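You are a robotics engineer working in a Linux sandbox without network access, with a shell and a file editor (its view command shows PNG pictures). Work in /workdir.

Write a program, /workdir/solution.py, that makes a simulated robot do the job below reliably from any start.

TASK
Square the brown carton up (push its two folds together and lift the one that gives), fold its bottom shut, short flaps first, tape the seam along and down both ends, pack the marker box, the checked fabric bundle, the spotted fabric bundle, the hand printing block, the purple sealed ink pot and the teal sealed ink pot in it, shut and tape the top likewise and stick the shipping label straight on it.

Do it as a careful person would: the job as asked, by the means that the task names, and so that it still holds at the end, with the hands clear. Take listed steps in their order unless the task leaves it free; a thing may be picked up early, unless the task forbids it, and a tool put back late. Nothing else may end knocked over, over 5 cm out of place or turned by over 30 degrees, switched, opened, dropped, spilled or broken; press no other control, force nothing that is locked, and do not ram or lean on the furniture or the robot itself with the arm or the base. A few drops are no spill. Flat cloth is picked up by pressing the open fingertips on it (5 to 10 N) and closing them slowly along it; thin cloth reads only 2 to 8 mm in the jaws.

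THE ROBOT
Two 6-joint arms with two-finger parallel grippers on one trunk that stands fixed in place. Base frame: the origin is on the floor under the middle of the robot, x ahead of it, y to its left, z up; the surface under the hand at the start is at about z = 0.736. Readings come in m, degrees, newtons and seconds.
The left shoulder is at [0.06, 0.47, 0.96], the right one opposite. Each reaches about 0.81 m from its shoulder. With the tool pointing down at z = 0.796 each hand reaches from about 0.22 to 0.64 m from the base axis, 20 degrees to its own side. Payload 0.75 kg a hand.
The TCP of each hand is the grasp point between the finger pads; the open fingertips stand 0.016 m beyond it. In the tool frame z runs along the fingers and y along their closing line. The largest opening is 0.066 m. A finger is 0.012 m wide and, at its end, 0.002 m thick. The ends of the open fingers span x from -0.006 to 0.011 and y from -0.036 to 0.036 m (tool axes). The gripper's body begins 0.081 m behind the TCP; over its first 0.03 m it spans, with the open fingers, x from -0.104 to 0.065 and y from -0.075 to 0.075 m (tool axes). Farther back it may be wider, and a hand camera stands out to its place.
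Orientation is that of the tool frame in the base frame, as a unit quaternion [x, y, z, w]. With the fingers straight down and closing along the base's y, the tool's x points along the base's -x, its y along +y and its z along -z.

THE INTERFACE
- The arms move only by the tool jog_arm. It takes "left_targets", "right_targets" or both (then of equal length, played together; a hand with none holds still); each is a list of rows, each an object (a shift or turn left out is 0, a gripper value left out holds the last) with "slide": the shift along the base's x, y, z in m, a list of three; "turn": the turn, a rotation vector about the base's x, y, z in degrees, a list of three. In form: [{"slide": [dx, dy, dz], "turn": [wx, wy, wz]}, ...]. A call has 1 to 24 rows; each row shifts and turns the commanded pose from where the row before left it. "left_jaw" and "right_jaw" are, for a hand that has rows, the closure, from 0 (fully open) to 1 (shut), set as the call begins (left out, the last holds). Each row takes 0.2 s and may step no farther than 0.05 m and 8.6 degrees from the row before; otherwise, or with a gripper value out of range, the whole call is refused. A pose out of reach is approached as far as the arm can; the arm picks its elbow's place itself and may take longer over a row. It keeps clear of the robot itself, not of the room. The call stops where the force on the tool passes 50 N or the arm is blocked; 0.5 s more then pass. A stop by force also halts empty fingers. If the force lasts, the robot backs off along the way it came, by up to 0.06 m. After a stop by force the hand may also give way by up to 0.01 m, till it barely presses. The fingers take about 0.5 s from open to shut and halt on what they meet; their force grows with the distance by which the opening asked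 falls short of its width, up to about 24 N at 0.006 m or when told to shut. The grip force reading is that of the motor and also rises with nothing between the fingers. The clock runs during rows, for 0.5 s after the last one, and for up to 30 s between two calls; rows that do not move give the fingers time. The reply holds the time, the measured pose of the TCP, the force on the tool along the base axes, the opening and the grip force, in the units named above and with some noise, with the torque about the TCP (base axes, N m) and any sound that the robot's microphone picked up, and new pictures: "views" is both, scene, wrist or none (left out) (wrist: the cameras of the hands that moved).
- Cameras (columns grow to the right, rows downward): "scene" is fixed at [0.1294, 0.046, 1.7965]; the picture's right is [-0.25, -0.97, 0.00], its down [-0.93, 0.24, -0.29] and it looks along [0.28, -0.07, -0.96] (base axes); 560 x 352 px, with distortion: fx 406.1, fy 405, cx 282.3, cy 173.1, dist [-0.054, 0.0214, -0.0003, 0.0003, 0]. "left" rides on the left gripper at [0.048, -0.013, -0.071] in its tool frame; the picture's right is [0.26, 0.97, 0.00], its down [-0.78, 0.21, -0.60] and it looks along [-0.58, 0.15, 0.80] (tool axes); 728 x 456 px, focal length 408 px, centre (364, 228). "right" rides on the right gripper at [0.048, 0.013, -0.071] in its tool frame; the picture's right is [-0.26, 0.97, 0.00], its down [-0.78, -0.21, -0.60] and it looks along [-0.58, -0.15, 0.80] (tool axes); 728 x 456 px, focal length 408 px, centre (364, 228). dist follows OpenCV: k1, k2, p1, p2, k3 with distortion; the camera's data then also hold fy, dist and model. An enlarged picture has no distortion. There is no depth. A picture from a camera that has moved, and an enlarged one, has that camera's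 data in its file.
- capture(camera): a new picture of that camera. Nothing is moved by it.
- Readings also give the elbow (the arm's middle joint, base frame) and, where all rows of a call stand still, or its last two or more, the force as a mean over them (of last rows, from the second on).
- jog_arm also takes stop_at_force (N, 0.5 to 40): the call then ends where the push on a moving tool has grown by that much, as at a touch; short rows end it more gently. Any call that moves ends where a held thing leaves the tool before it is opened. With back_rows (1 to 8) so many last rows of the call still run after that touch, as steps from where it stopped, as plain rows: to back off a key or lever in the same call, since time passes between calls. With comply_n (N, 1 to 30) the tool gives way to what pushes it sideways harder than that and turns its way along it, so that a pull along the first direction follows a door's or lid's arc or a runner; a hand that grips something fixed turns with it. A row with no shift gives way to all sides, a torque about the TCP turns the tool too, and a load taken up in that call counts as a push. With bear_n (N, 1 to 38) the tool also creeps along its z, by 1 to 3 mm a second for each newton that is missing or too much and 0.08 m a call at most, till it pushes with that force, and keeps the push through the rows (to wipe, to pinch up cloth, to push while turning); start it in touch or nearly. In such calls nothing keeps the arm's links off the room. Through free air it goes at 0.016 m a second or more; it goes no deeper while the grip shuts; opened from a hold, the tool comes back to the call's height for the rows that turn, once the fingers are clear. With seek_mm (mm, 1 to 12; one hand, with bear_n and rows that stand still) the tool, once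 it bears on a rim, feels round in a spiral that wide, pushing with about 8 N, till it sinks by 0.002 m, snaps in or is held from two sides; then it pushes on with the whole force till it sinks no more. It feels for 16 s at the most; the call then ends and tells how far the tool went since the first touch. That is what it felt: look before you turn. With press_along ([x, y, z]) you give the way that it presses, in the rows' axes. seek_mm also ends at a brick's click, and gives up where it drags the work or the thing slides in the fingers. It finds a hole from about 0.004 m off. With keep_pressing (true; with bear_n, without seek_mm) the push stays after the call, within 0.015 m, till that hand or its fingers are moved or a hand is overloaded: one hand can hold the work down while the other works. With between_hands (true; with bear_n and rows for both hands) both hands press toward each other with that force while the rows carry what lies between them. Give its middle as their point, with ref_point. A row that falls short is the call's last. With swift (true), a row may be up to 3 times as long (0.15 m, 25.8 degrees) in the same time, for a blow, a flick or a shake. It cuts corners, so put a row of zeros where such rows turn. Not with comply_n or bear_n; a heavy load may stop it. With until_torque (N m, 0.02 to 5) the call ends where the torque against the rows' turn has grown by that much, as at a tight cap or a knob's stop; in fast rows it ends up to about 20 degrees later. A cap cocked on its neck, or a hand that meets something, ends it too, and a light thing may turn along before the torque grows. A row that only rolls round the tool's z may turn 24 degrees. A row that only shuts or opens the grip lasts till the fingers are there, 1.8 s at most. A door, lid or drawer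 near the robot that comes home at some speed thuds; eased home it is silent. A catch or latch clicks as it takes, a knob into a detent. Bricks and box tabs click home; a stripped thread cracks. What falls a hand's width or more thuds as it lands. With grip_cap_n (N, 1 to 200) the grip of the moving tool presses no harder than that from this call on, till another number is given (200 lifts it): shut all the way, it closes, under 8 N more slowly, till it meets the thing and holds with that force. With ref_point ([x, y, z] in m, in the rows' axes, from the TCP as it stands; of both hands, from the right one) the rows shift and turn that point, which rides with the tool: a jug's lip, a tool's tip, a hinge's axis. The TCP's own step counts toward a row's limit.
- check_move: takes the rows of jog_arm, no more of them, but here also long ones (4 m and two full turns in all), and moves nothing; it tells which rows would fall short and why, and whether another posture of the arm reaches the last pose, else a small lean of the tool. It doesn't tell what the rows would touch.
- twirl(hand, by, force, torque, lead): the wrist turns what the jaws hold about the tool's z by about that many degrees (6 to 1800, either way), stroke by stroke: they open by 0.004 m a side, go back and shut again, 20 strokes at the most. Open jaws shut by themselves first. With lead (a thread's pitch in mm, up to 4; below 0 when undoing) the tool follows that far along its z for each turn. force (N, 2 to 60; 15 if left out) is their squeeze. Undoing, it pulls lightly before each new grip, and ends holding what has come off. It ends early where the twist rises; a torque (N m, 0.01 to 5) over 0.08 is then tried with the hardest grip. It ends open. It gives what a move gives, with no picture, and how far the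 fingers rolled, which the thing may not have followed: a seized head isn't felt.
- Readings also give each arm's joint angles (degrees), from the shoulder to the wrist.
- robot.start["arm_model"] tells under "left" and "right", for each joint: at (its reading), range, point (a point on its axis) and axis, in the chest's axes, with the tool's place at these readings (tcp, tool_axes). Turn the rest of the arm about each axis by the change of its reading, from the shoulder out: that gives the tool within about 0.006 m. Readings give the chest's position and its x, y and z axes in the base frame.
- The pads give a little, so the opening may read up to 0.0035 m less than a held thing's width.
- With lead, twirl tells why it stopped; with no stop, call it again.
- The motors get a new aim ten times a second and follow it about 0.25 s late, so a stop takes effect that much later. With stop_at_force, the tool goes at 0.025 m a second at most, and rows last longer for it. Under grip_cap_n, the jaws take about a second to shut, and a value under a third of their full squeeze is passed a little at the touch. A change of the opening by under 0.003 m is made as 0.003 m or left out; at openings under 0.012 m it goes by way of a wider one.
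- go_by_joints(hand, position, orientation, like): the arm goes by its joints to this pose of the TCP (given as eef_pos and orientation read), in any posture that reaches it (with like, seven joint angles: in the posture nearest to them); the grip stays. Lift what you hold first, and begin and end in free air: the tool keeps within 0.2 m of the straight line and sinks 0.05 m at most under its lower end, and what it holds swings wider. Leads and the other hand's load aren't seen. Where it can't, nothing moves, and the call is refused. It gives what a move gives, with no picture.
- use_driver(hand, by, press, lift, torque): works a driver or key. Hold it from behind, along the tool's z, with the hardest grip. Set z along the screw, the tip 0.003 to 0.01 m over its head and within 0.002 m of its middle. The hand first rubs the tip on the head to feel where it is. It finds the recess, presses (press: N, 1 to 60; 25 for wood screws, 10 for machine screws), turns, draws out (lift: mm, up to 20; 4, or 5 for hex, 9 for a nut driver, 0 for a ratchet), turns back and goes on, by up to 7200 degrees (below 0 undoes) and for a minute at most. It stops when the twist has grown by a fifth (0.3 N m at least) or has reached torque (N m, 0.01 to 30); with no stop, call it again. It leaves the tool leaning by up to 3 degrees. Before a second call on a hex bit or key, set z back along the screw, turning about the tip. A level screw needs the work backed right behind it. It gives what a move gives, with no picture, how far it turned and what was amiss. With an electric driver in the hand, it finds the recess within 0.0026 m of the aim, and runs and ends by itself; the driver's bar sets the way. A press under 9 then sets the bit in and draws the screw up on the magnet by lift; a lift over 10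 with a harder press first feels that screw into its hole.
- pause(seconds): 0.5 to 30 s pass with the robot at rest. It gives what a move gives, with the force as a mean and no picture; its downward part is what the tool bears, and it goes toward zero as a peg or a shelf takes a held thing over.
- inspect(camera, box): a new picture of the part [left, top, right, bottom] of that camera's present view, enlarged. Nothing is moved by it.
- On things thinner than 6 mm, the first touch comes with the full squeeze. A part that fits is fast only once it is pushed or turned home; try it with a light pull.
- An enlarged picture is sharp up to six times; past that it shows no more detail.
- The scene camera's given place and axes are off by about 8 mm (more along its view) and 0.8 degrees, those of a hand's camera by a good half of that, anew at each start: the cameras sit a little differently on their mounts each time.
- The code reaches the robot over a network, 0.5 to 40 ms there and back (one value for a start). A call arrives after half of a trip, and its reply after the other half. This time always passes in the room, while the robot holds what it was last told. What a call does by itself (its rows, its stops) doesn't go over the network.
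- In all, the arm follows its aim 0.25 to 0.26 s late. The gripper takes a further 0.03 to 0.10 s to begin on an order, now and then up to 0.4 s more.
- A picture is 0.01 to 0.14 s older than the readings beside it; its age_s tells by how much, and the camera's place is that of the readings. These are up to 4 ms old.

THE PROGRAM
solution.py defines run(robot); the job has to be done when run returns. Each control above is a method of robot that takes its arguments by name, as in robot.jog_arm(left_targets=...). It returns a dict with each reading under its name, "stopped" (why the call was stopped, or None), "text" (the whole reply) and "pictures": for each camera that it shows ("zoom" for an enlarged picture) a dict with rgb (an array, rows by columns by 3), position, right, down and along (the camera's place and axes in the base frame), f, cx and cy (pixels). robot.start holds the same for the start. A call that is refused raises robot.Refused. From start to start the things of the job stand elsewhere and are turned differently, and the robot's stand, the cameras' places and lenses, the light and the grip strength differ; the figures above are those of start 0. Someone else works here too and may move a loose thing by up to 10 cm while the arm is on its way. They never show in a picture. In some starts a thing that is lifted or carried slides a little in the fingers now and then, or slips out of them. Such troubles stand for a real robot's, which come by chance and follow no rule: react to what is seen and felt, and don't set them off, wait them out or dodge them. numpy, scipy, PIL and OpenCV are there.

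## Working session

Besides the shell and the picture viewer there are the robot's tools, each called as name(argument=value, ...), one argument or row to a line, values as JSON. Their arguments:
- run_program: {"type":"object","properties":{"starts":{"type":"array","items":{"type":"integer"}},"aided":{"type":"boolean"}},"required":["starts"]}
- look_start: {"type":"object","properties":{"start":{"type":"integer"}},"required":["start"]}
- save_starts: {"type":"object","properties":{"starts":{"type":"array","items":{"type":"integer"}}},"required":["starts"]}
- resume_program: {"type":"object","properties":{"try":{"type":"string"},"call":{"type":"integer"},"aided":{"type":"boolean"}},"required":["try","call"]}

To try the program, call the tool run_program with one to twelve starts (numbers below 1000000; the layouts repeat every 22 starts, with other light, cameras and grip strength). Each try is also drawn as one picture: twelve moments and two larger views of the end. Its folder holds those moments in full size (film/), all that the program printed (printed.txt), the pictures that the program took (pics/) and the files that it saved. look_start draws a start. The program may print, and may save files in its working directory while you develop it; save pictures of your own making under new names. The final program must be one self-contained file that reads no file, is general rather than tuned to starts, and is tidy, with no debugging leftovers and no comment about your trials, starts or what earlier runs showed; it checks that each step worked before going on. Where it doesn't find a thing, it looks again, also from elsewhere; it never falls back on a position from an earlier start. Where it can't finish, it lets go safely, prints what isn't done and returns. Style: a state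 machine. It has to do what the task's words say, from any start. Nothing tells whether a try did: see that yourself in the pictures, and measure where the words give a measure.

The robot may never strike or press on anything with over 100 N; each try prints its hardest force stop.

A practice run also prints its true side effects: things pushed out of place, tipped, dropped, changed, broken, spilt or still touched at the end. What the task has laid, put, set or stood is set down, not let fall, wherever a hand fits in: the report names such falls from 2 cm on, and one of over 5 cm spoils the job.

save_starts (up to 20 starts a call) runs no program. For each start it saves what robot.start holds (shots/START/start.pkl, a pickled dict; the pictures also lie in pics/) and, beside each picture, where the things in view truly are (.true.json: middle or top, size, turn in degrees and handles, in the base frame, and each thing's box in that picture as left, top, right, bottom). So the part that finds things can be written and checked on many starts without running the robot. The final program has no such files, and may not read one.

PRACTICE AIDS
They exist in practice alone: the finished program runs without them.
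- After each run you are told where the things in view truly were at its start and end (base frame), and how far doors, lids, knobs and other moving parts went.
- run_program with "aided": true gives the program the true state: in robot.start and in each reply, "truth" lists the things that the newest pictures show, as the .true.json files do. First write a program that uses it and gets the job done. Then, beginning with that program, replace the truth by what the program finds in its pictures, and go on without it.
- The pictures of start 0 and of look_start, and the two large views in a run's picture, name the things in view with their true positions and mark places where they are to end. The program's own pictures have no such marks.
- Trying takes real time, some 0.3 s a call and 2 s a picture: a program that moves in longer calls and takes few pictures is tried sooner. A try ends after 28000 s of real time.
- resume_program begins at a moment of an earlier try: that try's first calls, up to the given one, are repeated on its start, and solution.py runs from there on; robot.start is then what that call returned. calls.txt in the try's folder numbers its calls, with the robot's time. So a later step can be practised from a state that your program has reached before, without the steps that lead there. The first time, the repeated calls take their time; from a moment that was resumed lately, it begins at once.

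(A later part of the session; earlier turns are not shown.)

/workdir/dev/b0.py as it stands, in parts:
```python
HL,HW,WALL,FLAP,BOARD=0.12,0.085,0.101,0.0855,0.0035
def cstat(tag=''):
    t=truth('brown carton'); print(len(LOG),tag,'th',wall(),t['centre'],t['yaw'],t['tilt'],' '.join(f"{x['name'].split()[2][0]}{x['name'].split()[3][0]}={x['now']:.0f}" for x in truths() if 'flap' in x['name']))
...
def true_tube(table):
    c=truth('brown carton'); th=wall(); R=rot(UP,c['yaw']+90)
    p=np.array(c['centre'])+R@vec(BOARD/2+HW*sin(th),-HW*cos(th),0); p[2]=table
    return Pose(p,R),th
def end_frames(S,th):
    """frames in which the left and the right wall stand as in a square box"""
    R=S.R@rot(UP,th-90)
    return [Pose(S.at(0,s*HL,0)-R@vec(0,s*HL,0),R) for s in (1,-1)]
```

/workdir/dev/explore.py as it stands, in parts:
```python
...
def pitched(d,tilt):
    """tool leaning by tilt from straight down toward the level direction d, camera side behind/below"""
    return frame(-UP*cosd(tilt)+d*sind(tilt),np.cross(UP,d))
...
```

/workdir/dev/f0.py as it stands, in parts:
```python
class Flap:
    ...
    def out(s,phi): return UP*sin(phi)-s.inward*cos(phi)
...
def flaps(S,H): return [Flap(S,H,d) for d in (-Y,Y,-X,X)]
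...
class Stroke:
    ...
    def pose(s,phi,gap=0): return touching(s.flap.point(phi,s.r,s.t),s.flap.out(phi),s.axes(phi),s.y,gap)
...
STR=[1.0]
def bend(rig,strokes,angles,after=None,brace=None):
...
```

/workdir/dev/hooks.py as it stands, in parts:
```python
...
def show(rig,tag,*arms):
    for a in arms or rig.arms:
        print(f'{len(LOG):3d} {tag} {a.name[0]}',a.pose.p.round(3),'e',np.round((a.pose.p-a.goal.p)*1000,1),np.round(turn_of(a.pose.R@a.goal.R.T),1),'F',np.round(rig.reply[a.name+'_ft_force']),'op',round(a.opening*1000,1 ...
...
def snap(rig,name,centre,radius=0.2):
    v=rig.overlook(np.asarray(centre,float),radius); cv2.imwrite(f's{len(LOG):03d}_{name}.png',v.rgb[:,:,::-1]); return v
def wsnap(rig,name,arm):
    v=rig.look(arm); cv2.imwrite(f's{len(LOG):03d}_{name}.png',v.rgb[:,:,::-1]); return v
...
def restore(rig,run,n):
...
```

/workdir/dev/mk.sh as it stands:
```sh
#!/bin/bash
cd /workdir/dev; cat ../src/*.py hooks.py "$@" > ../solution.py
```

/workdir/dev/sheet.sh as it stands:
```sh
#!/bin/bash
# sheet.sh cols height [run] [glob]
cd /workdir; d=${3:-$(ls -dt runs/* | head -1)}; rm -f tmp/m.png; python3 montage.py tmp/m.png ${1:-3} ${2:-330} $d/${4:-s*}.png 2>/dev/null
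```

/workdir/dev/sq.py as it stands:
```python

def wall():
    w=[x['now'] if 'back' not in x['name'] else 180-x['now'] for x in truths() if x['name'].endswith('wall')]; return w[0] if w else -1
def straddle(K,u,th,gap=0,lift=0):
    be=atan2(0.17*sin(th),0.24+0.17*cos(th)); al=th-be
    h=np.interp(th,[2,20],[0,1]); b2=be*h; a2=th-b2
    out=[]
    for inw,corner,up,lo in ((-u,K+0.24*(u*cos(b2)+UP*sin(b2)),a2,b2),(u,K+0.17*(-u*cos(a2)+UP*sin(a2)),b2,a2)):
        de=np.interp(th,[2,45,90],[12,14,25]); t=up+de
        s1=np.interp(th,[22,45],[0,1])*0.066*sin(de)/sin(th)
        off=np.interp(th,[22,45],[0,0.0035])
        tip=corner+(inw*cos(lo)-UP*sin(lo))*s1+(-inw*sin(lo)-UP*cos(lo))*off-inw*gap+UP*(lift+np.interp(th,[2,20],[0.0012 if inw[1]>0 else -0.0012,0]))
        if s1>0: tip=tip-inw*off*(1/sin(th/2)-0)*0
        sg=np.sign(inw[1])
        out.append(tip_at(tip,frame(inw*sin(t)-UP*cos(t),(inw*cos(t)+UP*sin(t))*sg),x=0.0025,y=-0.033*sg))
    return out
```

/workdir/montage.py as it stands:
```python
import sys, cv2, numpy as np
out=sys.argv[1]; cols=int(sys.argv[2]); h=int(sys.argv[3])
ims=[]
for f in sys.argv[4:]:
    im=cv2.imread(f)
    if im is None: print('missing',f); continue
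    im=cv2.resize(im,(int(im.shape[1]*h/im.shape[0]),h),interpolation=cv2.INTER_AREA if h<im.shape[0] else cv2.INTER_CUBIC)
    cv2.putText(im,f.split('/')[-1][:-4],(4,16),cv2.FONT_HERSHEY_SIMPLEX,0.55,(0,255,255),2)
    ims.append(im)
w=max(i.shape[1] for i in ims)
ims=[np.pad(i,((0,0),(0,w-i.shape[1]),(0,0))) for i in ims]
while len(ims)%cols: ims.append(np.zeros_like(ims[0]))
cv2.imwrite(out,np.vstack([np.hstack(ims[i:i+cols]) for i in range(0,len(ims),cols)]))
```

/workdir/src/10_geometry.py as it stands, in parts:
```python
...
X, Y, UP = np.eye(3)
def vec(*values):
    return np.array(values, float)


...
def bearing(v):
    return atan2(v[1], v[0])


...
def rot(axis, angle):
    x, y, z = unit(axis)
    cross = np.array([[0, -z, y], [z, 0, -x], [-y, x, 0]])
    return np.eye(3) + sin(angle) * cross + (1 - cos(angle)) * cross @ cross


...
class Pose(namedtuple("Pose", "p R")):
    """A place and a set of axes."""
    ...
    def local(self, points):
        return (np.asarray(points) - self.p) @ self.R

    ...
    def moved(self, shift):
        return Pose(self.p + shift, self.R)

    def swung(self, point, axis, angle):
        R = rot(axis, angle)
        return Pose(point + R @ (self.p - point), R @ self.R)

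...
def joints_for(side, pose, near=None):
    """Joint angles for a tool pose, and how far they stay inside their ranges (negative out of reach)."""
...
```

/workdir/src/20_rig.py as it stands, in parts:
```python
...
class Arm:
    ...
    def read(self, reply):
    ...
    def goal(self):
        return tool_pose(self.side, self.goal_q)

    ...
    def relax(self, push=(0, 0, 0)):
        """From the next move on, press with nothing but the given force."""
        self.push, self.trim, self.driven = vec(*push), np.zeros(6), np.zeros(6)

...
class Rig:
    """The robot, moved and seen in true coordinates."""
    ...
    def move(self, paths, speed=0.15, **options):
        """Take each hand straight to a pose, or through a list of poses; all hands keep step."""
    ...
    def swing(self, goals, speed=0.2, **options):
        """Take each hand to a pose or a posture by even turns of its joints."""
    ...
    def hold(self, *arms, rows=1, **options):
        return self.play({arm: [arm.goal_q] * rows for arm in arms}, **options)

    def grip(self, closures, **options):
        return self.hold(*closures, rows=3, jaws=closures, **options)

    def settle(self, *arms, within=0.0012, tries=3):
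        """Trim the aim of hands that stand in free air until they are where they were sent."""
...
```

resume_program(
  try="031_start0",
  call=85,
  aided=true,
)

```text
start 0: the program ran to its end; ended at 160 s after 33 calls; force stops 0; side effects: kit carton left bottom is still touched; kit carton right bottom is still touched; kit carton front bottom is still touched; picture: runs/046_start0/film.png
truly, at the start (base frame, m): brown carton middle [0.433, 0.046, 0.738], turned -90.0 degrees; marker box middle [0.609, 0.271, 0.746], turned -94.0 degrees; brown carton inside top [0.388, 0.047, 0.824], turned -90.0 degrees; checked fabric bundle middle [0.354, 0.337, 0.752], turned -85.0 degrees; spotted fabric bundle middle [0.499, 0.336, 0.752], turned -85.0 degrees; hand printing block middle [0.509, 0.236, 0.757], turned -82.0 degrees; sealed ink pot middle [0.329, 0.237, 0.756], turned -70.0 degrees; sealed ink pot middle [0.419, 0.237, 0.756], turned -70.0 degrees; shipping label middle [0.425, -0.494, 0.811], turned -90.0 degrees; brown carton back bottom flap middle [0.338, -0.123, 0.747], turned to 0.0 degrees (shut 90.0, open 0.0); brown carton front bottom flap middle [0.339, 0.047, 0.738], turned to 0.0 degrees (shut 90.0, open 0.0); brown carton left bottom flap middle [0.343, 0.082, 0.744], turned to 0.0 degrees (shut 90.0, open 0.0); brown carton back wall middle [0.432, -0.123, 0.747], turned to 178.0 degrees (shut 90.0, open 0.0); tissue paper pack middle [0.555, 0.531, 0.751], turned -88.0 degrees; brown carton left wall middle [0.433, 0.082, 0.744], turned to 2.0 degrees (shut 90.0, open 0.0); brown carton back top flap middle [0.526, -0.124, 0.747], turned to 0.0 degrees (shut 90.0, open 0.0)
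truly, at the end (base frame, m): brown carton middle [0.392, -0.159, 0.872], turned -18.0 degrees; marker box middle [0.609, 0.271, 0.746], turned -94.0 degrees; brown carton inside top [0.419, -0.076, 0.917], turned -18.0 degrees; checked fabric bundle middle [0.354, 0.337, 0.752], turned -85.0 degrees; spotted fabric bundle middle [0.499, 0.336, 0.752], turned -85.0 degrees; hand printing block middle [0.509, 0.236, 0.757], turned -82.0 degrees; sealed ink pot middle [0.329, 0.237, 0.756], turned -70.0 degrees; sealed ink pot middle [0.419, 0.237, 0.756], turned -70.0 degrees; shipping label middle [0.425, -0.494, 0.811], turned -90.0 degrees; brown carton left bottom flap middle [0.356, -0.083, 0.961], turned to 12.1 degrees (shut 90.0, open 0.0); brown carton left wall middle [0.351, -0.075, 0.872], turned to 48.2 degrees (shut 90.0, open 0.0); brown carton right bottom flap middle [0.581, -0.153, 0.962], turned to 1.3 degrees (shut 90.0, open 0.0); brown carton right wall middle [0.581, -0.153, 0.872], turned to 48.2 degrees (shut 90.0, open 0.0); brown carton front bottom flap middle [0.391, -0.164, 0.966], turned to -6.6 degrees (shut 90.0, open 0.0); brown carton back bottom flap middle [0.54, -0.07, 0.966], turned to -0.8 degrees (shut 90.0, open 0.0); brown carton back wall middle [0.54, -0.07, 0.872], turned to 131.8 degrees (shut 90.0, open 0.0)
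truly, parts that move: brown carton back bottom flap turns from 90 (shut) to 0 (open) degrees: 0 at the start, -0.8 to 2 on the way, -0.8 at the end; brown carton front bottom flap turns from 90 (shut) to 0 (open) degrees: 0 at the start, -11.1 to 0 on the way, -6.6 at the end; brown carton left bottom flap turns from 90 (shut) to 0 (open) degrees: 0 at the start, 0 to 35.8 on the way, 12.1 at the end; brown carton back wall turns from 90 (shut) to 0 (open) degrees: 178 at the start, 89.5 to 178 on the way, 131.8 at the end; brown carton left wall turns from 90 (shut) to 0 (open) degrees: 2 at the start, 2 to 90.5 on the way, 48.2 at the end; brown carton back top flap turns from 90 (shut) to 0 (open) degrees: 0 at the start, -0.3 to 0 on the way, -0.3 at the end; brown carton right bottom flap turns from 90 (shut) to 0 (open) degrees: -0.6 at the start, -0.6 to 11.4 on the way, 1.3 at the end; brown carton right wall turns from 90 (shut) to 0 (open) degrees: 46.2 at the start, 45.9 to 90.5 on the way, 48.2 at the end
91 14 1.30 [-0. -2. -0.] [ 1. -2. -1.]
92 28 1.31 [ 6.  3. -4.] [ 5. -2. -1.]
93 42 1.37 [11.  4. -2.] [ 9. -7. -0.]
94 first th 90.5 [0.316, -0.135, 0.872] -78.0 90 lb=36 bb=0 rb=-1 fb=-0
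    box [  6. -10.] -1
98 free th 78.2 [0.315, -0.135, 0.872] -78.0 90 lb=21 rb=-1 bb=0 fb=-2
    box [  3. -27.] -1
102 14 1.56 [0. 8. 0.]
103 28 1.29 [ 2.  0. -5.]
104 42 1.20 [-2.  5. -8.]
105 second th 63.5 [0.355, -0.135, 0.872] -48.0 90 rb=5 lb=22 bb=-1 fb=-9
    box [41. 15.] 30
106 54 0.91 [ -0.   2. -11.] [-1. -2. -8.]
107 66 0.62 [ -0.   3. -10.] [-1. -6. -7.]
108 78 0.50 [ 1.  2. -7.] [ 0. -4. -5.]
109 89 0.50 [ 1.  2. -7.] [ 1. -5. -2.]
110 both th 48.1 [0.38, -0.156, 0.872] -26.0 90 rb=1 lb=13 bb=-1 fb=-7
    box [59. -0.] 52
112 pinch th 49.2 [0.399, -0.159, 0.872] -17.0 90 lb=12 rb=1 fb=-7 bb=-1
    box [73.  7.] 61
112 pinch r [ 0.514 -0.205  0.934] e [-1.1 -1.  -5.9] [-0.3  0.1  0. ] F [-7.  0.  1.] op 0.0
114 20 th 49.1 [0.397, -0.16, 0.872] -17.0 90 lb=12 rb=1 fb=-7 bb=-1
    box [71.  7.] 61
114 lev r [ 0.508 -0.208  0.937] e [-0.2 -2.3 -5.4] [-0.4  0.5 -0.4] F [15.  2. -4.] op 0.0
116 42 th 48.2 [0.392, -0.159, 0.872] -18.0 90 lb=12 rb=1 fb=-7 bb=-1
    box [67.  6.] 60
116 lev r [ 0.5   -0.21   0.938] e [-0.3 -2.9 -5.2] [-0.5  0.3 -0.2] F [13.  2. -5.] op 0.0
```

```bash
cd /workdir; dev/sheet.sh 3 300
```

```text
(no output)
```

View /workdir/tmp/m.png

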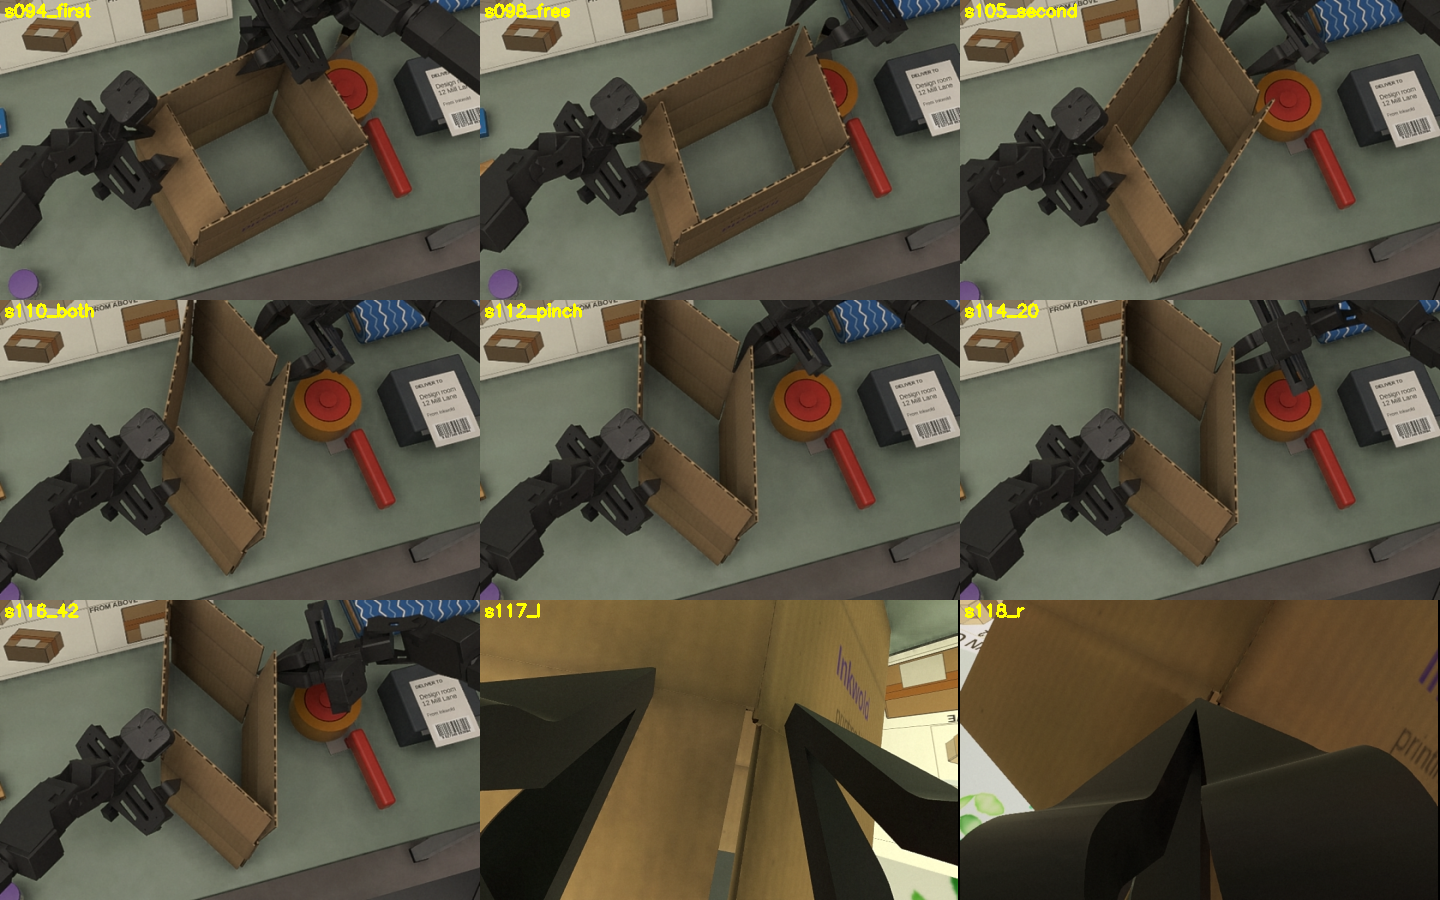

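```bash
cd /workdir/dev; sed -i 's/    def push(s,phi): .*/    def push(s,phi): return -s.force(phi)*s.flap.out(phi)/' f0.py; cat > f1.py <<'E'

def main(robot):
    rig=Rig(robot); restore(rig,46,93); L,R=rig.arms; table=0.736; H=WALL+FLAP
    S=Pose(vec(0.385,-0.11,table),rot(UP,13)); STR[0]=1.3; S=S.moved(S.R@vec(0.008,0,0))
    def see(tag,name=None):
        snap(rig,name or str(tag),S.p+UP*0.2,0.2); cstat(tag); T=true_tube(table)[0]; print('    box',np.round(S.local(T.p)*1000)[:2],round(bearing(T.R[:,0])-bearing(S.R[:,0])))
    lf,rf,bf,ff=flaps(S,H)
    sl=Stroke(L,lf,0.057,0.034,lambda p:rot(lf.out(p),10)@pitched(lf.inward,46))
    bend(rig,[sl],(56,70,84),None,R); see('first')
    R.relax(); L.relax(); rig.move({L:[sl.pose(60),sl.pose(30),sl.pose(10)],R:[R.goal]*3},speed=0.06); rig.settle(R); see('off')
    S,th=true_tube(table); lf,rf,bf,ff=flaps(S,H); lf=Flap(end_frames(S,th)[0],H,-Y); rf=Flap(end_frames(S,th)[1],H,Y)
    sl=Stroke(L,lf,0.052,HW+BOARD/2-0.026,lambda p:pitched(-S.R@Y,52),y=-0.026)
    rig.move({L:[L.goal.moved(S.R@Y*0.03),sl.pose(0,0.015)]},jaws={L:0.24}); rig.move({L:[sl.pose(15),sl.pose(35)]},speed=0.06)
    k=STR[0]; STR[0]=0.7; bend(rig,[sl],(55,72,88),None,R); STR[0]=k
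    R.relax(); L.relax(-UP*3); rig.hold(L,R); see('again')
    rig.grip({L:1}); show(rig,'pinch',L); see('pinch')
    rig.grip({R:0.3}); rig.move({R:[R.goal.moved(S.R@vec(0,-0.035,0.06)),R.goal.moved(S.R@vec(-0.03,-0.1,0.07))]},speed=0.08)
    sr=Stroke(R,rf,0.068,0.025,lambda p:pitched(S.R@Y,55))
    P=sr.pose(0,0.02); rig.swing({R:P.moved(UP*0.05)},jaws={R:1}); rig.move({R:[P,sr.pose(0,0.003)]},speed=0.08)
    bend(rig,[sr],(15,30,45),None,L); see('second')
    bend(rig,[sr],(60,75,89),None,L); L.relax(); rig.hold(L); see('both'); P=L.goal
    for a in (42,):
        rig.move({L:[P.swung(bf.hinge,bf.axis,b) for b in (a/2,a)]},speed=0.04); see(a); show(rig,'lev',L)
    wsnap(rig,'r',R)
E
./mk.sh sq.py b0.py f0.py f1.py
```

```text
(no output)
```

resume_program(
  try="046_start0",
  call=93,
  aided=true,
)

```text
start 0: the program crashed; ended at 168 s after 34 calls; force stops 0; side effects: kit carton back is still touched; kit carton back bottom is still touched; kit carton right bottom is still touched; kit carton left bottom is still touched; picture: runs/047_start0/film.png
truly, at the start (base frame, m): brown carton middle [0.433, 0.046, 0.738], turned -90.0 degrees; marker box middle [0.609, 0.271, 0.746], turned -94.0 degrees; brown carton inside top [0.388, 0.047, 0.824], turned -90.0 degrees; checked fabric bundle middle [0.354, 0.337, 0.752], turned -85.0 degrees; spotted fabric bundle middle [0.499, 0.336, 0.752], turned -85.0 degrees; hand printing block middle [0.509, 0.236, 0.757], turned -82.0 degrees; sealed ink pot middle [0.329, 0.237, 0.756], turned -70.0 degrees; sealed ink pot middle [0.419, 0.237, 0.756], turned -70.0 degrees; shipping label middle [0.425, -0.494, 0.811], turned -90.0 degrees; brown carton back bottom flap middle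 [0.338, -0.123, 0.747], turned to 0.0 degrees (shut 90.0, open 0.0); brown carton front bottom flap middle [0.339, 0.047, 0.738], turned to 0.0 degrees (shut 90.0, open 0.0); brown carton left bottom flap middle [0.343, 0.082, 0.744], turned to 0.0 degrees (shut 90.0, open 0.0); brown carton back wall middle [0.432, -0.123, 0.747], turned to 178.0 degrees (shut 90.0, open 0.0); tissue paper pack middle [0.555, 0.531, 0.751], turned -88.0 degrees; brown carton left wall middle [0.433, 0.082, 0.744], turned to 2.0 degrees (shut 90.0, open 0.0); brown carton back top flap middle [0.526, -0.124, 0.747], turned to 0.0 degrees (shut 90.0, open 0.0)
truly, at the end (base frame, m): brown carton middle [0.31, -0.124, 0.872], turned -77.0 degrees; marker box middle [0.609, 0.271, 0.746], turned -94.0 degrees; brown carton inside top [0.395, -0.104, 0.917], turned -77.0 degrees; checked fabric bundle middle [0.354, 0.337, 0.752], turned -85.0 degrees; spotted fabric bundle middle [0.499, 0.336, 0.752], turned -85.0 degrees; hand printing block middle [0.509, 0.236, 0.757], turned -82.0 degrees; sealed ink pot middle [0.329, 0.237, 0.756], turned -70.0 degrees; sealed ink pot middle [0.419, 0.237, 0.756], turned -70.0 degrees; shipping label middle [0.425, -0.494, 0.811], turned -90.0 degrees; brown carton right bottom flap middle [0.415, -0.184, 0.922], turned to 86.3 degrees (shut 90.0, open 0.0); brown carton back bottom flap middle [0.481, -0.09, 0.966], turned to -0.7 degrees (shut 90.0, open 0.0); brown carton left bottom flap middle [0.376, -0.031, 0.925], turned to 82.8 degrees (shut 90.0, open 0.0); brown carton right wall middle [0.424, -0.226, 0.872], turned to 87.7 degrees (shut 90.0, open 0.0); brown carton back wall middle [0.481, -0.09, 0.872], turned to 92.3 degrees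 (shut 90.0, open 0.0); brown carton left wall middle [0.368, 0.011, 0.872], turned to 87.7 degrees (shut 90.0, open 0.0); brown carton front bottom flap middle [0.31, -0.124, 0.966], turned to -0.3 degrees (shut 90.0, open 0.0)
truly, parts that move: brown carton back bottom flap turns from 90 (shut) to 0 (open) degrees: 0 at the start, -0.7 to 2 on the way, -0.7 at the end; brown carton front bottom flap turns from 90 (shut) to 0 (open) degrees: 0 at the start, -0.3 to 0 on the way, -0.3 at the end; brown carton left bottom flap turns from 90 (shut) to 0 (open) degrees: 0 at the start, 0 to 94.9 on the way, 82.8 at the end; brown carton back wall turns from 90 (shut) to 0 (open) degrees: 178 at the start, 88.2 to 178 on the way, 92.3 at the end; brown carton left wall turns from 90 (shut) to 0 (open) degrees: 2 at the start, 2 to 91.8 on the way, 87.7 at the end; brown carton back top flap turns from 90 (shut) to 0 (open) degrees: 0 at the start, -0.3 to 0 on the way, -0 at the end; brown carton right bottom flap turns from 90 (shut) to 0 (open) degrees: -0.6 at the start, -0.6 to 86.3 on the way, 86.3 at the end; brown carton right wall turns from 90 (shut) to 0 (open) degrees: 46.2 at the start, 45.9 to 91.8 on the way, 87.7 at the end
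96 56 1.30 [13.  3.  1.] [12. -9. -0.]
97 70 1.52 [ 7.  1. -6.] [ 8. -7.  0.]
98 84 1.44 [-3. -1. -9.] [ 8. -7. -0.]
99 first th 90.1 [0.316, -0.135, 0.872] -78.0 90 lb=95 bb=0 rb=-1 fb=-0
    box [  6. -10.] -1
104 off th 89.7 [0.31, -0.129, 0.873] -76.0 90 bb=2 lb=47 rb=-1 fb=-0
    box [ 1. -1.] 1
107 55 0.70 [ 1.  1. -6.] [ 1.  1. -1.]
108 72 0.58 [ 2.  2. -5.] [ 2. -1. -0.]
109 88 0.50 [ 0. -1. -0.] [ 2. -2. -1.]
111 again th 89.1 [0.312, -0.13, 0.872] -76.0 90 bb=2 lb=88 rb=-1 fb=-0
    box [ 2. -2.] 0
112 pinch l [ 0.459 -0.011  0.94 ] e [ 0.1 -0.5 -0.5] [ 0.4 -0.5 -0.1] F [-4.  3.  1.] op 2.9
113 pinch th 88.4 [0.312, -0.127, 0.872] -76.0 90 bb=1 lb=84 rb=-1 bt=0
    box [ 2. -0.] 0
119 15 1.17 [-1. -2.  0.] [-1. -1. -0.]
120 30 1.24 [-1.  1. -1.] [-0. -1.  0.]
121 45 1.18 [-0. -1. -2.] [-0. -1.  0.]
122 second th 87.7 [0.31, -0.124, 0.873] -77.0 90 rb=47 bb=-1 lb=83 fb=-0
    box [1. 0.] -1
123 60 1.14 [ 1. -2. -4.] [ 0. -1.  0.]
124 75 1.02 [ 1. -5. -2.] [-0. -1. -0.]
125 89 0.97 [ 4. -6.  2.] [ 1. -0. -1.]
127 both th 87.7 [0.31, -0.124, 0.872] -77.0 90 rb=86 bb=-1 lb=83 fb=-0
    box [1. 0.] -1
Traceback (most recent call last):
  File "solution.py", line 660, in run
    try: main(robot)
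         ~~~~^^^^^^^
  File "solution.py", line 772, in main
    rig.move({L:[P.swung(bf.hinge,bf.axis,b) for b in (a/2,a)]},speed=0.04); see(a); show(rig,'lev',L)
    ~~~~~~~~^^^^^^^^^^^^^^^^^^^^^^^^^^^^^^^^^^^^^^^^^^^^^^^^^^^^^^^^^^^^^^^
  File "solution.py", line 402, in move
    raise Trouble(f"the {arm.name} hand cannot reach {np.round(pose.p, 2)}")
<run_path>.Trouble: the left hand cannot reach [ 0.45 -0.01  0.94]
```

```bash
cd /workdir; dev/sheet.sh 3 300
```

```text
(no output)
```

View /workdir/tmp/m.png

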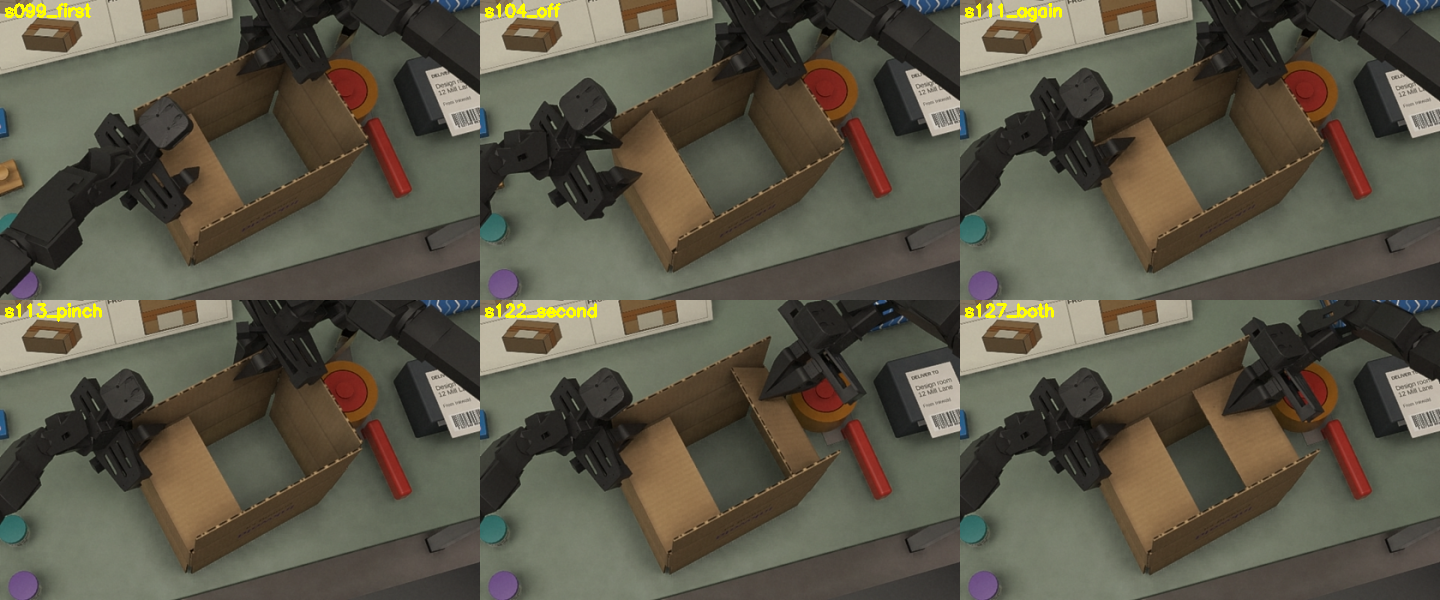

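```bash
cd /workdir; cat > tmp/t.py <<'E'
for f in('lib','b0','f0','gun'): exec(open(f'/workdir/dev/{f}.py').read())
for cx,cy,yaw,lean,which in ((0.395,-0.104,13,52,2),(0.395,-0.104,13,62,2),(0.395,-0.104,13,45,2),(0.40,-0.11,0,52,2),(0.395,-0.104,13,52,3),(0.395,-0.104,25,52,3)):
  for H in (WALL+FLAP,WALL+BOARD):
    S=Pose(vec(cx,cy,0.736),rot(UP,yaw)); F=flaps(S,H); lf=F[0]; bf=F[which]
    sl=Stroke(0,lf,0.052,(HW+BOARD/2)*(1 if which==2 else -1),lambda p:pitched(-S.R@Y,lean)); P=sl.pose(88); q=None; o=[]
    for a in range(0,46,3):
        q,m=joints_for(1,P.swung(bf.hinge,bf.axis,a),q)
        if a%15==0: o.append(str(q[3:].round().astype(int))+' %.0f'%m)
    print(cx,cy,yaw,lean,which,*o)
E
python3 tmp/t.py
```

```text
0.395 -0.104 13 52 2 [ 55  34 -74] 37 [ 55  20 -84] 41 [  71    6 -111] 42 [ 202   10 -251] -76
0.395 -0.104 13 52 2 [ 72  29 -93] 30 [  88   16 -119] 32 [ 148   11 -189] -14 [ 190   21 -240] -65
0.395 -0.104 13 62 2 [  84   32 -102] 38 [  96   23 -126] 40 [ 125   18 -167] 8 [ 159   21 -211] -36
0.395 -0.104 13 62 2 [ 101   33 -122] 29 [ 119   27 -151] 24 [ 144   26 -187] -12 [ 166   32 -219] -44
0.395 -0.104 13 45 2 [ 39  39 -58] 36 [ 28  25 -57] 40 [ -2  11 -37] 42 [-97  11  49] 42
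0.395 -0.104 13 45 2 [ 50  31 -72] 29 [ 47  16 -78] 32 [ 45  -1 -84] 33 [ 42 -17 -89] 32
0.4 -0.11 0 52 2 [ 51  52 -75] 25 [ 54  37 -90] 31 [  65   23 -113] 35 [ 107   14 -166] 9
0.4 -0.11 0 52 2 [ 59  46 -87] 19 [  67   32 -107] 24 [  91   21 -142] 27 [ 137   20 -197] -22
0.395 -0.104 13 52 3 [ 60  14 -69] 50 [ 70  27 -70] 48 [ 77  39 -66] 45 [ 83  49 -62] 40
0.395 -0.104 13 52 3 [ 114   13 -124] 41 [ 96  25 -98] 39 [ 92  37 -85] 35 [ 93  49 -76] 30
0.395 -0.104 25 52 3 [-20   8  22] 48 [ 61  12 -49] 48 [ 85  23 -64] 46 [ 96  35 -65] 43
0.395 -0.104 25 52 3 [-151    6  153] 22 [-238   12  249] -74 [-248   25  267] -92 [-248   37  276] -101
```

```bash
cd /workdir; sed -i 's/^for cx,cy,yaw,lean,which in .*/for cx,cy,yaw,lean,which in ((0.41,-0.11,0,52,3),(0.41,-0.11,6,52,3),(0.41,-0.11,6,45,3),(0.41,-0.06,6,45,3),(0.41,-0.11,0,42,2),(0.41,-0.11,6,42,2)):/' tmp/t.py; python3 tmp/t.py
```

```text
0.41 -0.11 0 52 3 [ 65  32 -87] 47 [ 65  45 -76] 43 [ 68  56 -67] 38 [ 72  67 -58] 32
0.41 -0.11 0 52 3 [  85   29 -110] 38 [ 77  41 -92] 34 [ 75  53 -79] 29 [ 76  64 -69] 23
0.41 -0.11 6 52 3 [ 64  24 -80] 48 [ 67  37 -73] 45 [ 71  49 -66] 40 [ 76  59 -59] 35
0.41 -0.11 6 52 3 [  93   22 -112] 39 [ 83  34 -92] 36 [ 81  46 -80] 31 [ 82  57 -71] 26
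0.41 -0.11 6 45 3 [ 41  29 -57] 47 [ 52  42 -58] 43 [ 59  54 -55] 38 [ 67  65 -50] 32
0.41 -0.11 6 45 3 [ 62  21 -81] 39 [ 64  36 -74] 35 [ 67  49 -67] 30 [ 72  61 -61] 24
0.41 -0.06 6 45 3 [ 49  29 -68] 54 [ 56  43 -66] 50 [ 62  55 -62] 44 [ 68  66 -57] 38
0.41 -0.06 6 45 3 [ 74  22 -96] 45 [ 70  37 -84] 41 [ 70  50 -76] 36 [ 73  63 -68] 29
0.41 -0.11 0 42 2 [ 35  63 -59] 19 [ 31  43 -69] 28 [ 28  25 -76] 33 [ 22   6 -79] 36
0.41 -0.11 0 42 2 [ 40  53 -68] 15 [ 39  34 -79] 22 [ 46  16 -95] 26 [ 157    6 -215] -40
0.41 -0.11 6 42 2 [ 34  54 -57] 26 [ 27  37 -62] 32 [ 15  20 -60] 36 [-50   6  -4] 38
0.41 -0.11 6 42 2 [ 40  45 -66] 20 [ 37  27 -73] 26 [ 33  10 -78] 29 [ 36  -8 -89] 29
```

```bash
cd /workdir; ls; ls src dev; cat src/10_geometry.py
```

```text
cal
dev
montage.py
pics
runs
shots
solution.py
src
start0
tmp
dev:
ana.py
arg.py
b0.py
b1.py
b2.py
b3.py
b4.py
b5.py
b6.py
b7.py
base.py
c1.py
e1.py
e2.py
e3.py
e4.py
e5.py
explore.py
f0.py
f1.py
fit.py
forces.py
g1.py
g2.py
g3.py
gun.py
hooks.py
k1.py
lib.py
mk.sh
pick_poses.py
s1.py
s2.py
s3.py
s4.py
s5.py
sfm.py
sheet.sh
sq.py
t.py
t2.py
u1.py
u2.py

src:
10_geometry.py
20_rig.py
30_calibration.py
"""Erect, pack, tape and label a carton with two arms."""

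import math
from collections import namedtuple

import cv2
import numpy as np
from scipy import optimize, sparse
from scipy.spatial.transform import Rotation


class Trouble(Exception):
    """A step did not work and cannot be put right."""


# ---------------------------------------------------------------- geometry
# Lengths are in metres and angles in degrees.

X, Y, UP = np.eye(3)


def vec(*values):
    return np.array(values, float)


def norm(v):
    return float(np.linalg.norm(v))


def unit(v):
    return np.asarray(v, float) / norm(v)


def sin(angle):
    return math.sin(math.radians(angle))


def cos(angle):
    return math.cos(math.radians(angle))


def atan2(y, x):
    return math.degrees(math.atan2(y, x))


def wrap(angle, period=360.0):
    return (angle + period / 2) % period - period / 2


def heading(angle):
    return vec(cos(angle), sin(angle), 0)


def bearing(v):
    return atan2(v[1], v[0])


def level(v):
    return vec(v[0], v[1], 0)


def rot(axis, angle):
    x, y, z = unit(axis)
    cross = np.array([[0, -z, y], [z, 0, -x], [-y, x, 0]])
    return np.eye(3) + sin(angle) * cross + (1 - cos(angle)) * cross @ cross


def turned(turn):
    return Rotation.from_rotvec(turn, degrees=True).as_matrix()


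def turn_of(axes):
    return Rotation.from_matrix(axes).as_rotvec(degrees=True)


def frame(z, y):
    """Axes with the given z, and a y as near to the given one as may be."""
    z = unit(z)
    y = unit(y - z * (y @ z))
    return np.column_stack([np.cross(y, z), y, z])


def pitched(direction, tilt):
    """Tool axes that lean from straight down toward a level direction, with the jaws closing across it."""
    return frame(direction * sin(tilt) - UP * cos(tilt), np.cross(UP, direction))


class Pose(namedtuple("Pose", "p R")):
    """A place and a set of axes."""

    def at(self, *local):
        return self.p + self.R @ vec(*local)

    def points(self, local):
        return self.p + np.asarray(local) @ self.R.T

    def local(self, points):
        return (np.asarray(points) - self.p) @ self.R

    def then(self, other):
        return Pose(self.p + self.R @ other.p, self.R @ other.R)

    def inverse(self):
        return Pose(-self.R.T @ self.p, self.R.T)

    def moved(self, shift):
        return Pose(self.p + shift, self.R)

    def swung(self, point, axis, angle):
        R = rot(axis, angle)
        return Pose(point + R @ (self.p - point), R @ self.R)

    def toward(self, other, share):
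        return Pose(self.p + share * (other.p - self.p), turned(share * turn_of(other.R @ self.R.T)) @ self.R)


def tip_at(point, axes, x=0.0, y=0.0, z=0.016):
    """The tool pose that brings a point of the fingers, their end by default, to a place."""
    return Pose(point - axes @ vec(x, y, z), axes)


# -------------------------------------------------------------- kinematics
# Joint vectors leave out the fixed third joint. `side` is 1 for the left arm and -1 for the right.

JOINT_RANGE = np.array([[-175, 175], [-104, 70], [2, 178], [-175, 175], [-105, 126], [-175, 175]], float)
UPPER_ARM, FOREARM, HAND = vec(0.06, 0, 0.3), 0.3, 0.1997


def shoulder(side):
    return vec(0.06, 0.47 * side, 0.96)


def linkage(side, q):
    """The tool pose, and each joint's axis and a point on it."""
    waist = rot(UP, -side * q[0])
    upper = waist @ rot(Y, q[1])
    fore = upper @ rot(Y, q[2])
    rolled = fore @ rot(UP, -side * q[3])
    tool = rolled @ rot(Y, q[4]) @ rot(UP, -side * q[5])
    elbow = shoulder(side) + upper @ UPPER_ARM
    wrist = elbow + fore[:, 2] * FOREARM
    axes = np.array([-side * UP, waist[:, 1], waist[:, 1], -side * fore[:, 2], rolled[:, 1], -side * tool[:, 2]])
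    points = np.array([shoulder(side), shoulder(side), elbow, wrist, wrist, wrist])
    return Pose(wrist + tool[:, 2] * HAND, tool), axes, points


def tool_pose(side, q):
    return linkage(side, q)[0]


def joints_for(side, pose, near=None):
    """Joint angles for a tool pose, and how far they stay inside their ranges (negative out of reach)."""
    d = pose.at(0, 0, -HAND) - shoulder(side)
    a, b = norm(UPPER_ARM), FOREARM
    c = min(max(norm(d), 0.02), a + b - 1e-6)
    crank = atan2(UPPER_ARM[0], UPPER_ARM[2])
    lift = atan2(norm(d[:2]), d[2]) - math.degrees(math.acos((a * a + c * c - b * b) / (2 * a * c))) - crank
    bend = 180 - math.degrees(math.acos((a * a + b * b - c * c) / (2 * a * b))) + crank
    W = (rot(UP, bearing(d)) @ rot(Y, lift + bend)).T @ pose.R
    q = vec(-side * bearing(d), lift, bend, -side * atan2(W[1, 2], W[0, 2]),
            atan2(norm(W[:2, 2]), W[2, 2]), -side * atan2(W[2, 1], -W[2, 0]))
    if near is not None:
        flipped = q * vec(1, 1, 1, 1, -1, 1) + vec(0, 0, 0, 180, 0, 180)
        q = min((near + wrap(option - near) for option in (q, flipped)), key=lambda o: np.abs(o - near).sum())
    margin = min((q - JOINT_RANGE[:, 0]).min(), (JOINT_RANGE[:, 1] - q).min())
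    return q, float(min(margin, 1000 * (a + b - norm(d))))


def weight_torques(side, q):
    """The torques (N m) with which the arm's own weight loads its joints."""
    tool, axes, points = linkage(side, q)
    base, elbow, wrist = points[1:4]
    masses = ((1, 0.8, base + 0.63 * (elbow - base)), (2, 0.33, elbow + 0.37 * (wrist - elbow)),
              (3, 0.42, elbow + 0.83 * (wrist - elbow)), (4, 0.12, tool.at(0, 0, -0.153)),
              (5, 0.55, tool.at(-0.012, 0, -0.1)))
    torques = np.zeros(6)
    for joint, mass, centre in masses:
        torques[:joint + 1] += (np.cross(centre - points, -9.81 * mass * UP) * axes).sum(1)[:joint + 1]
    return torques
```

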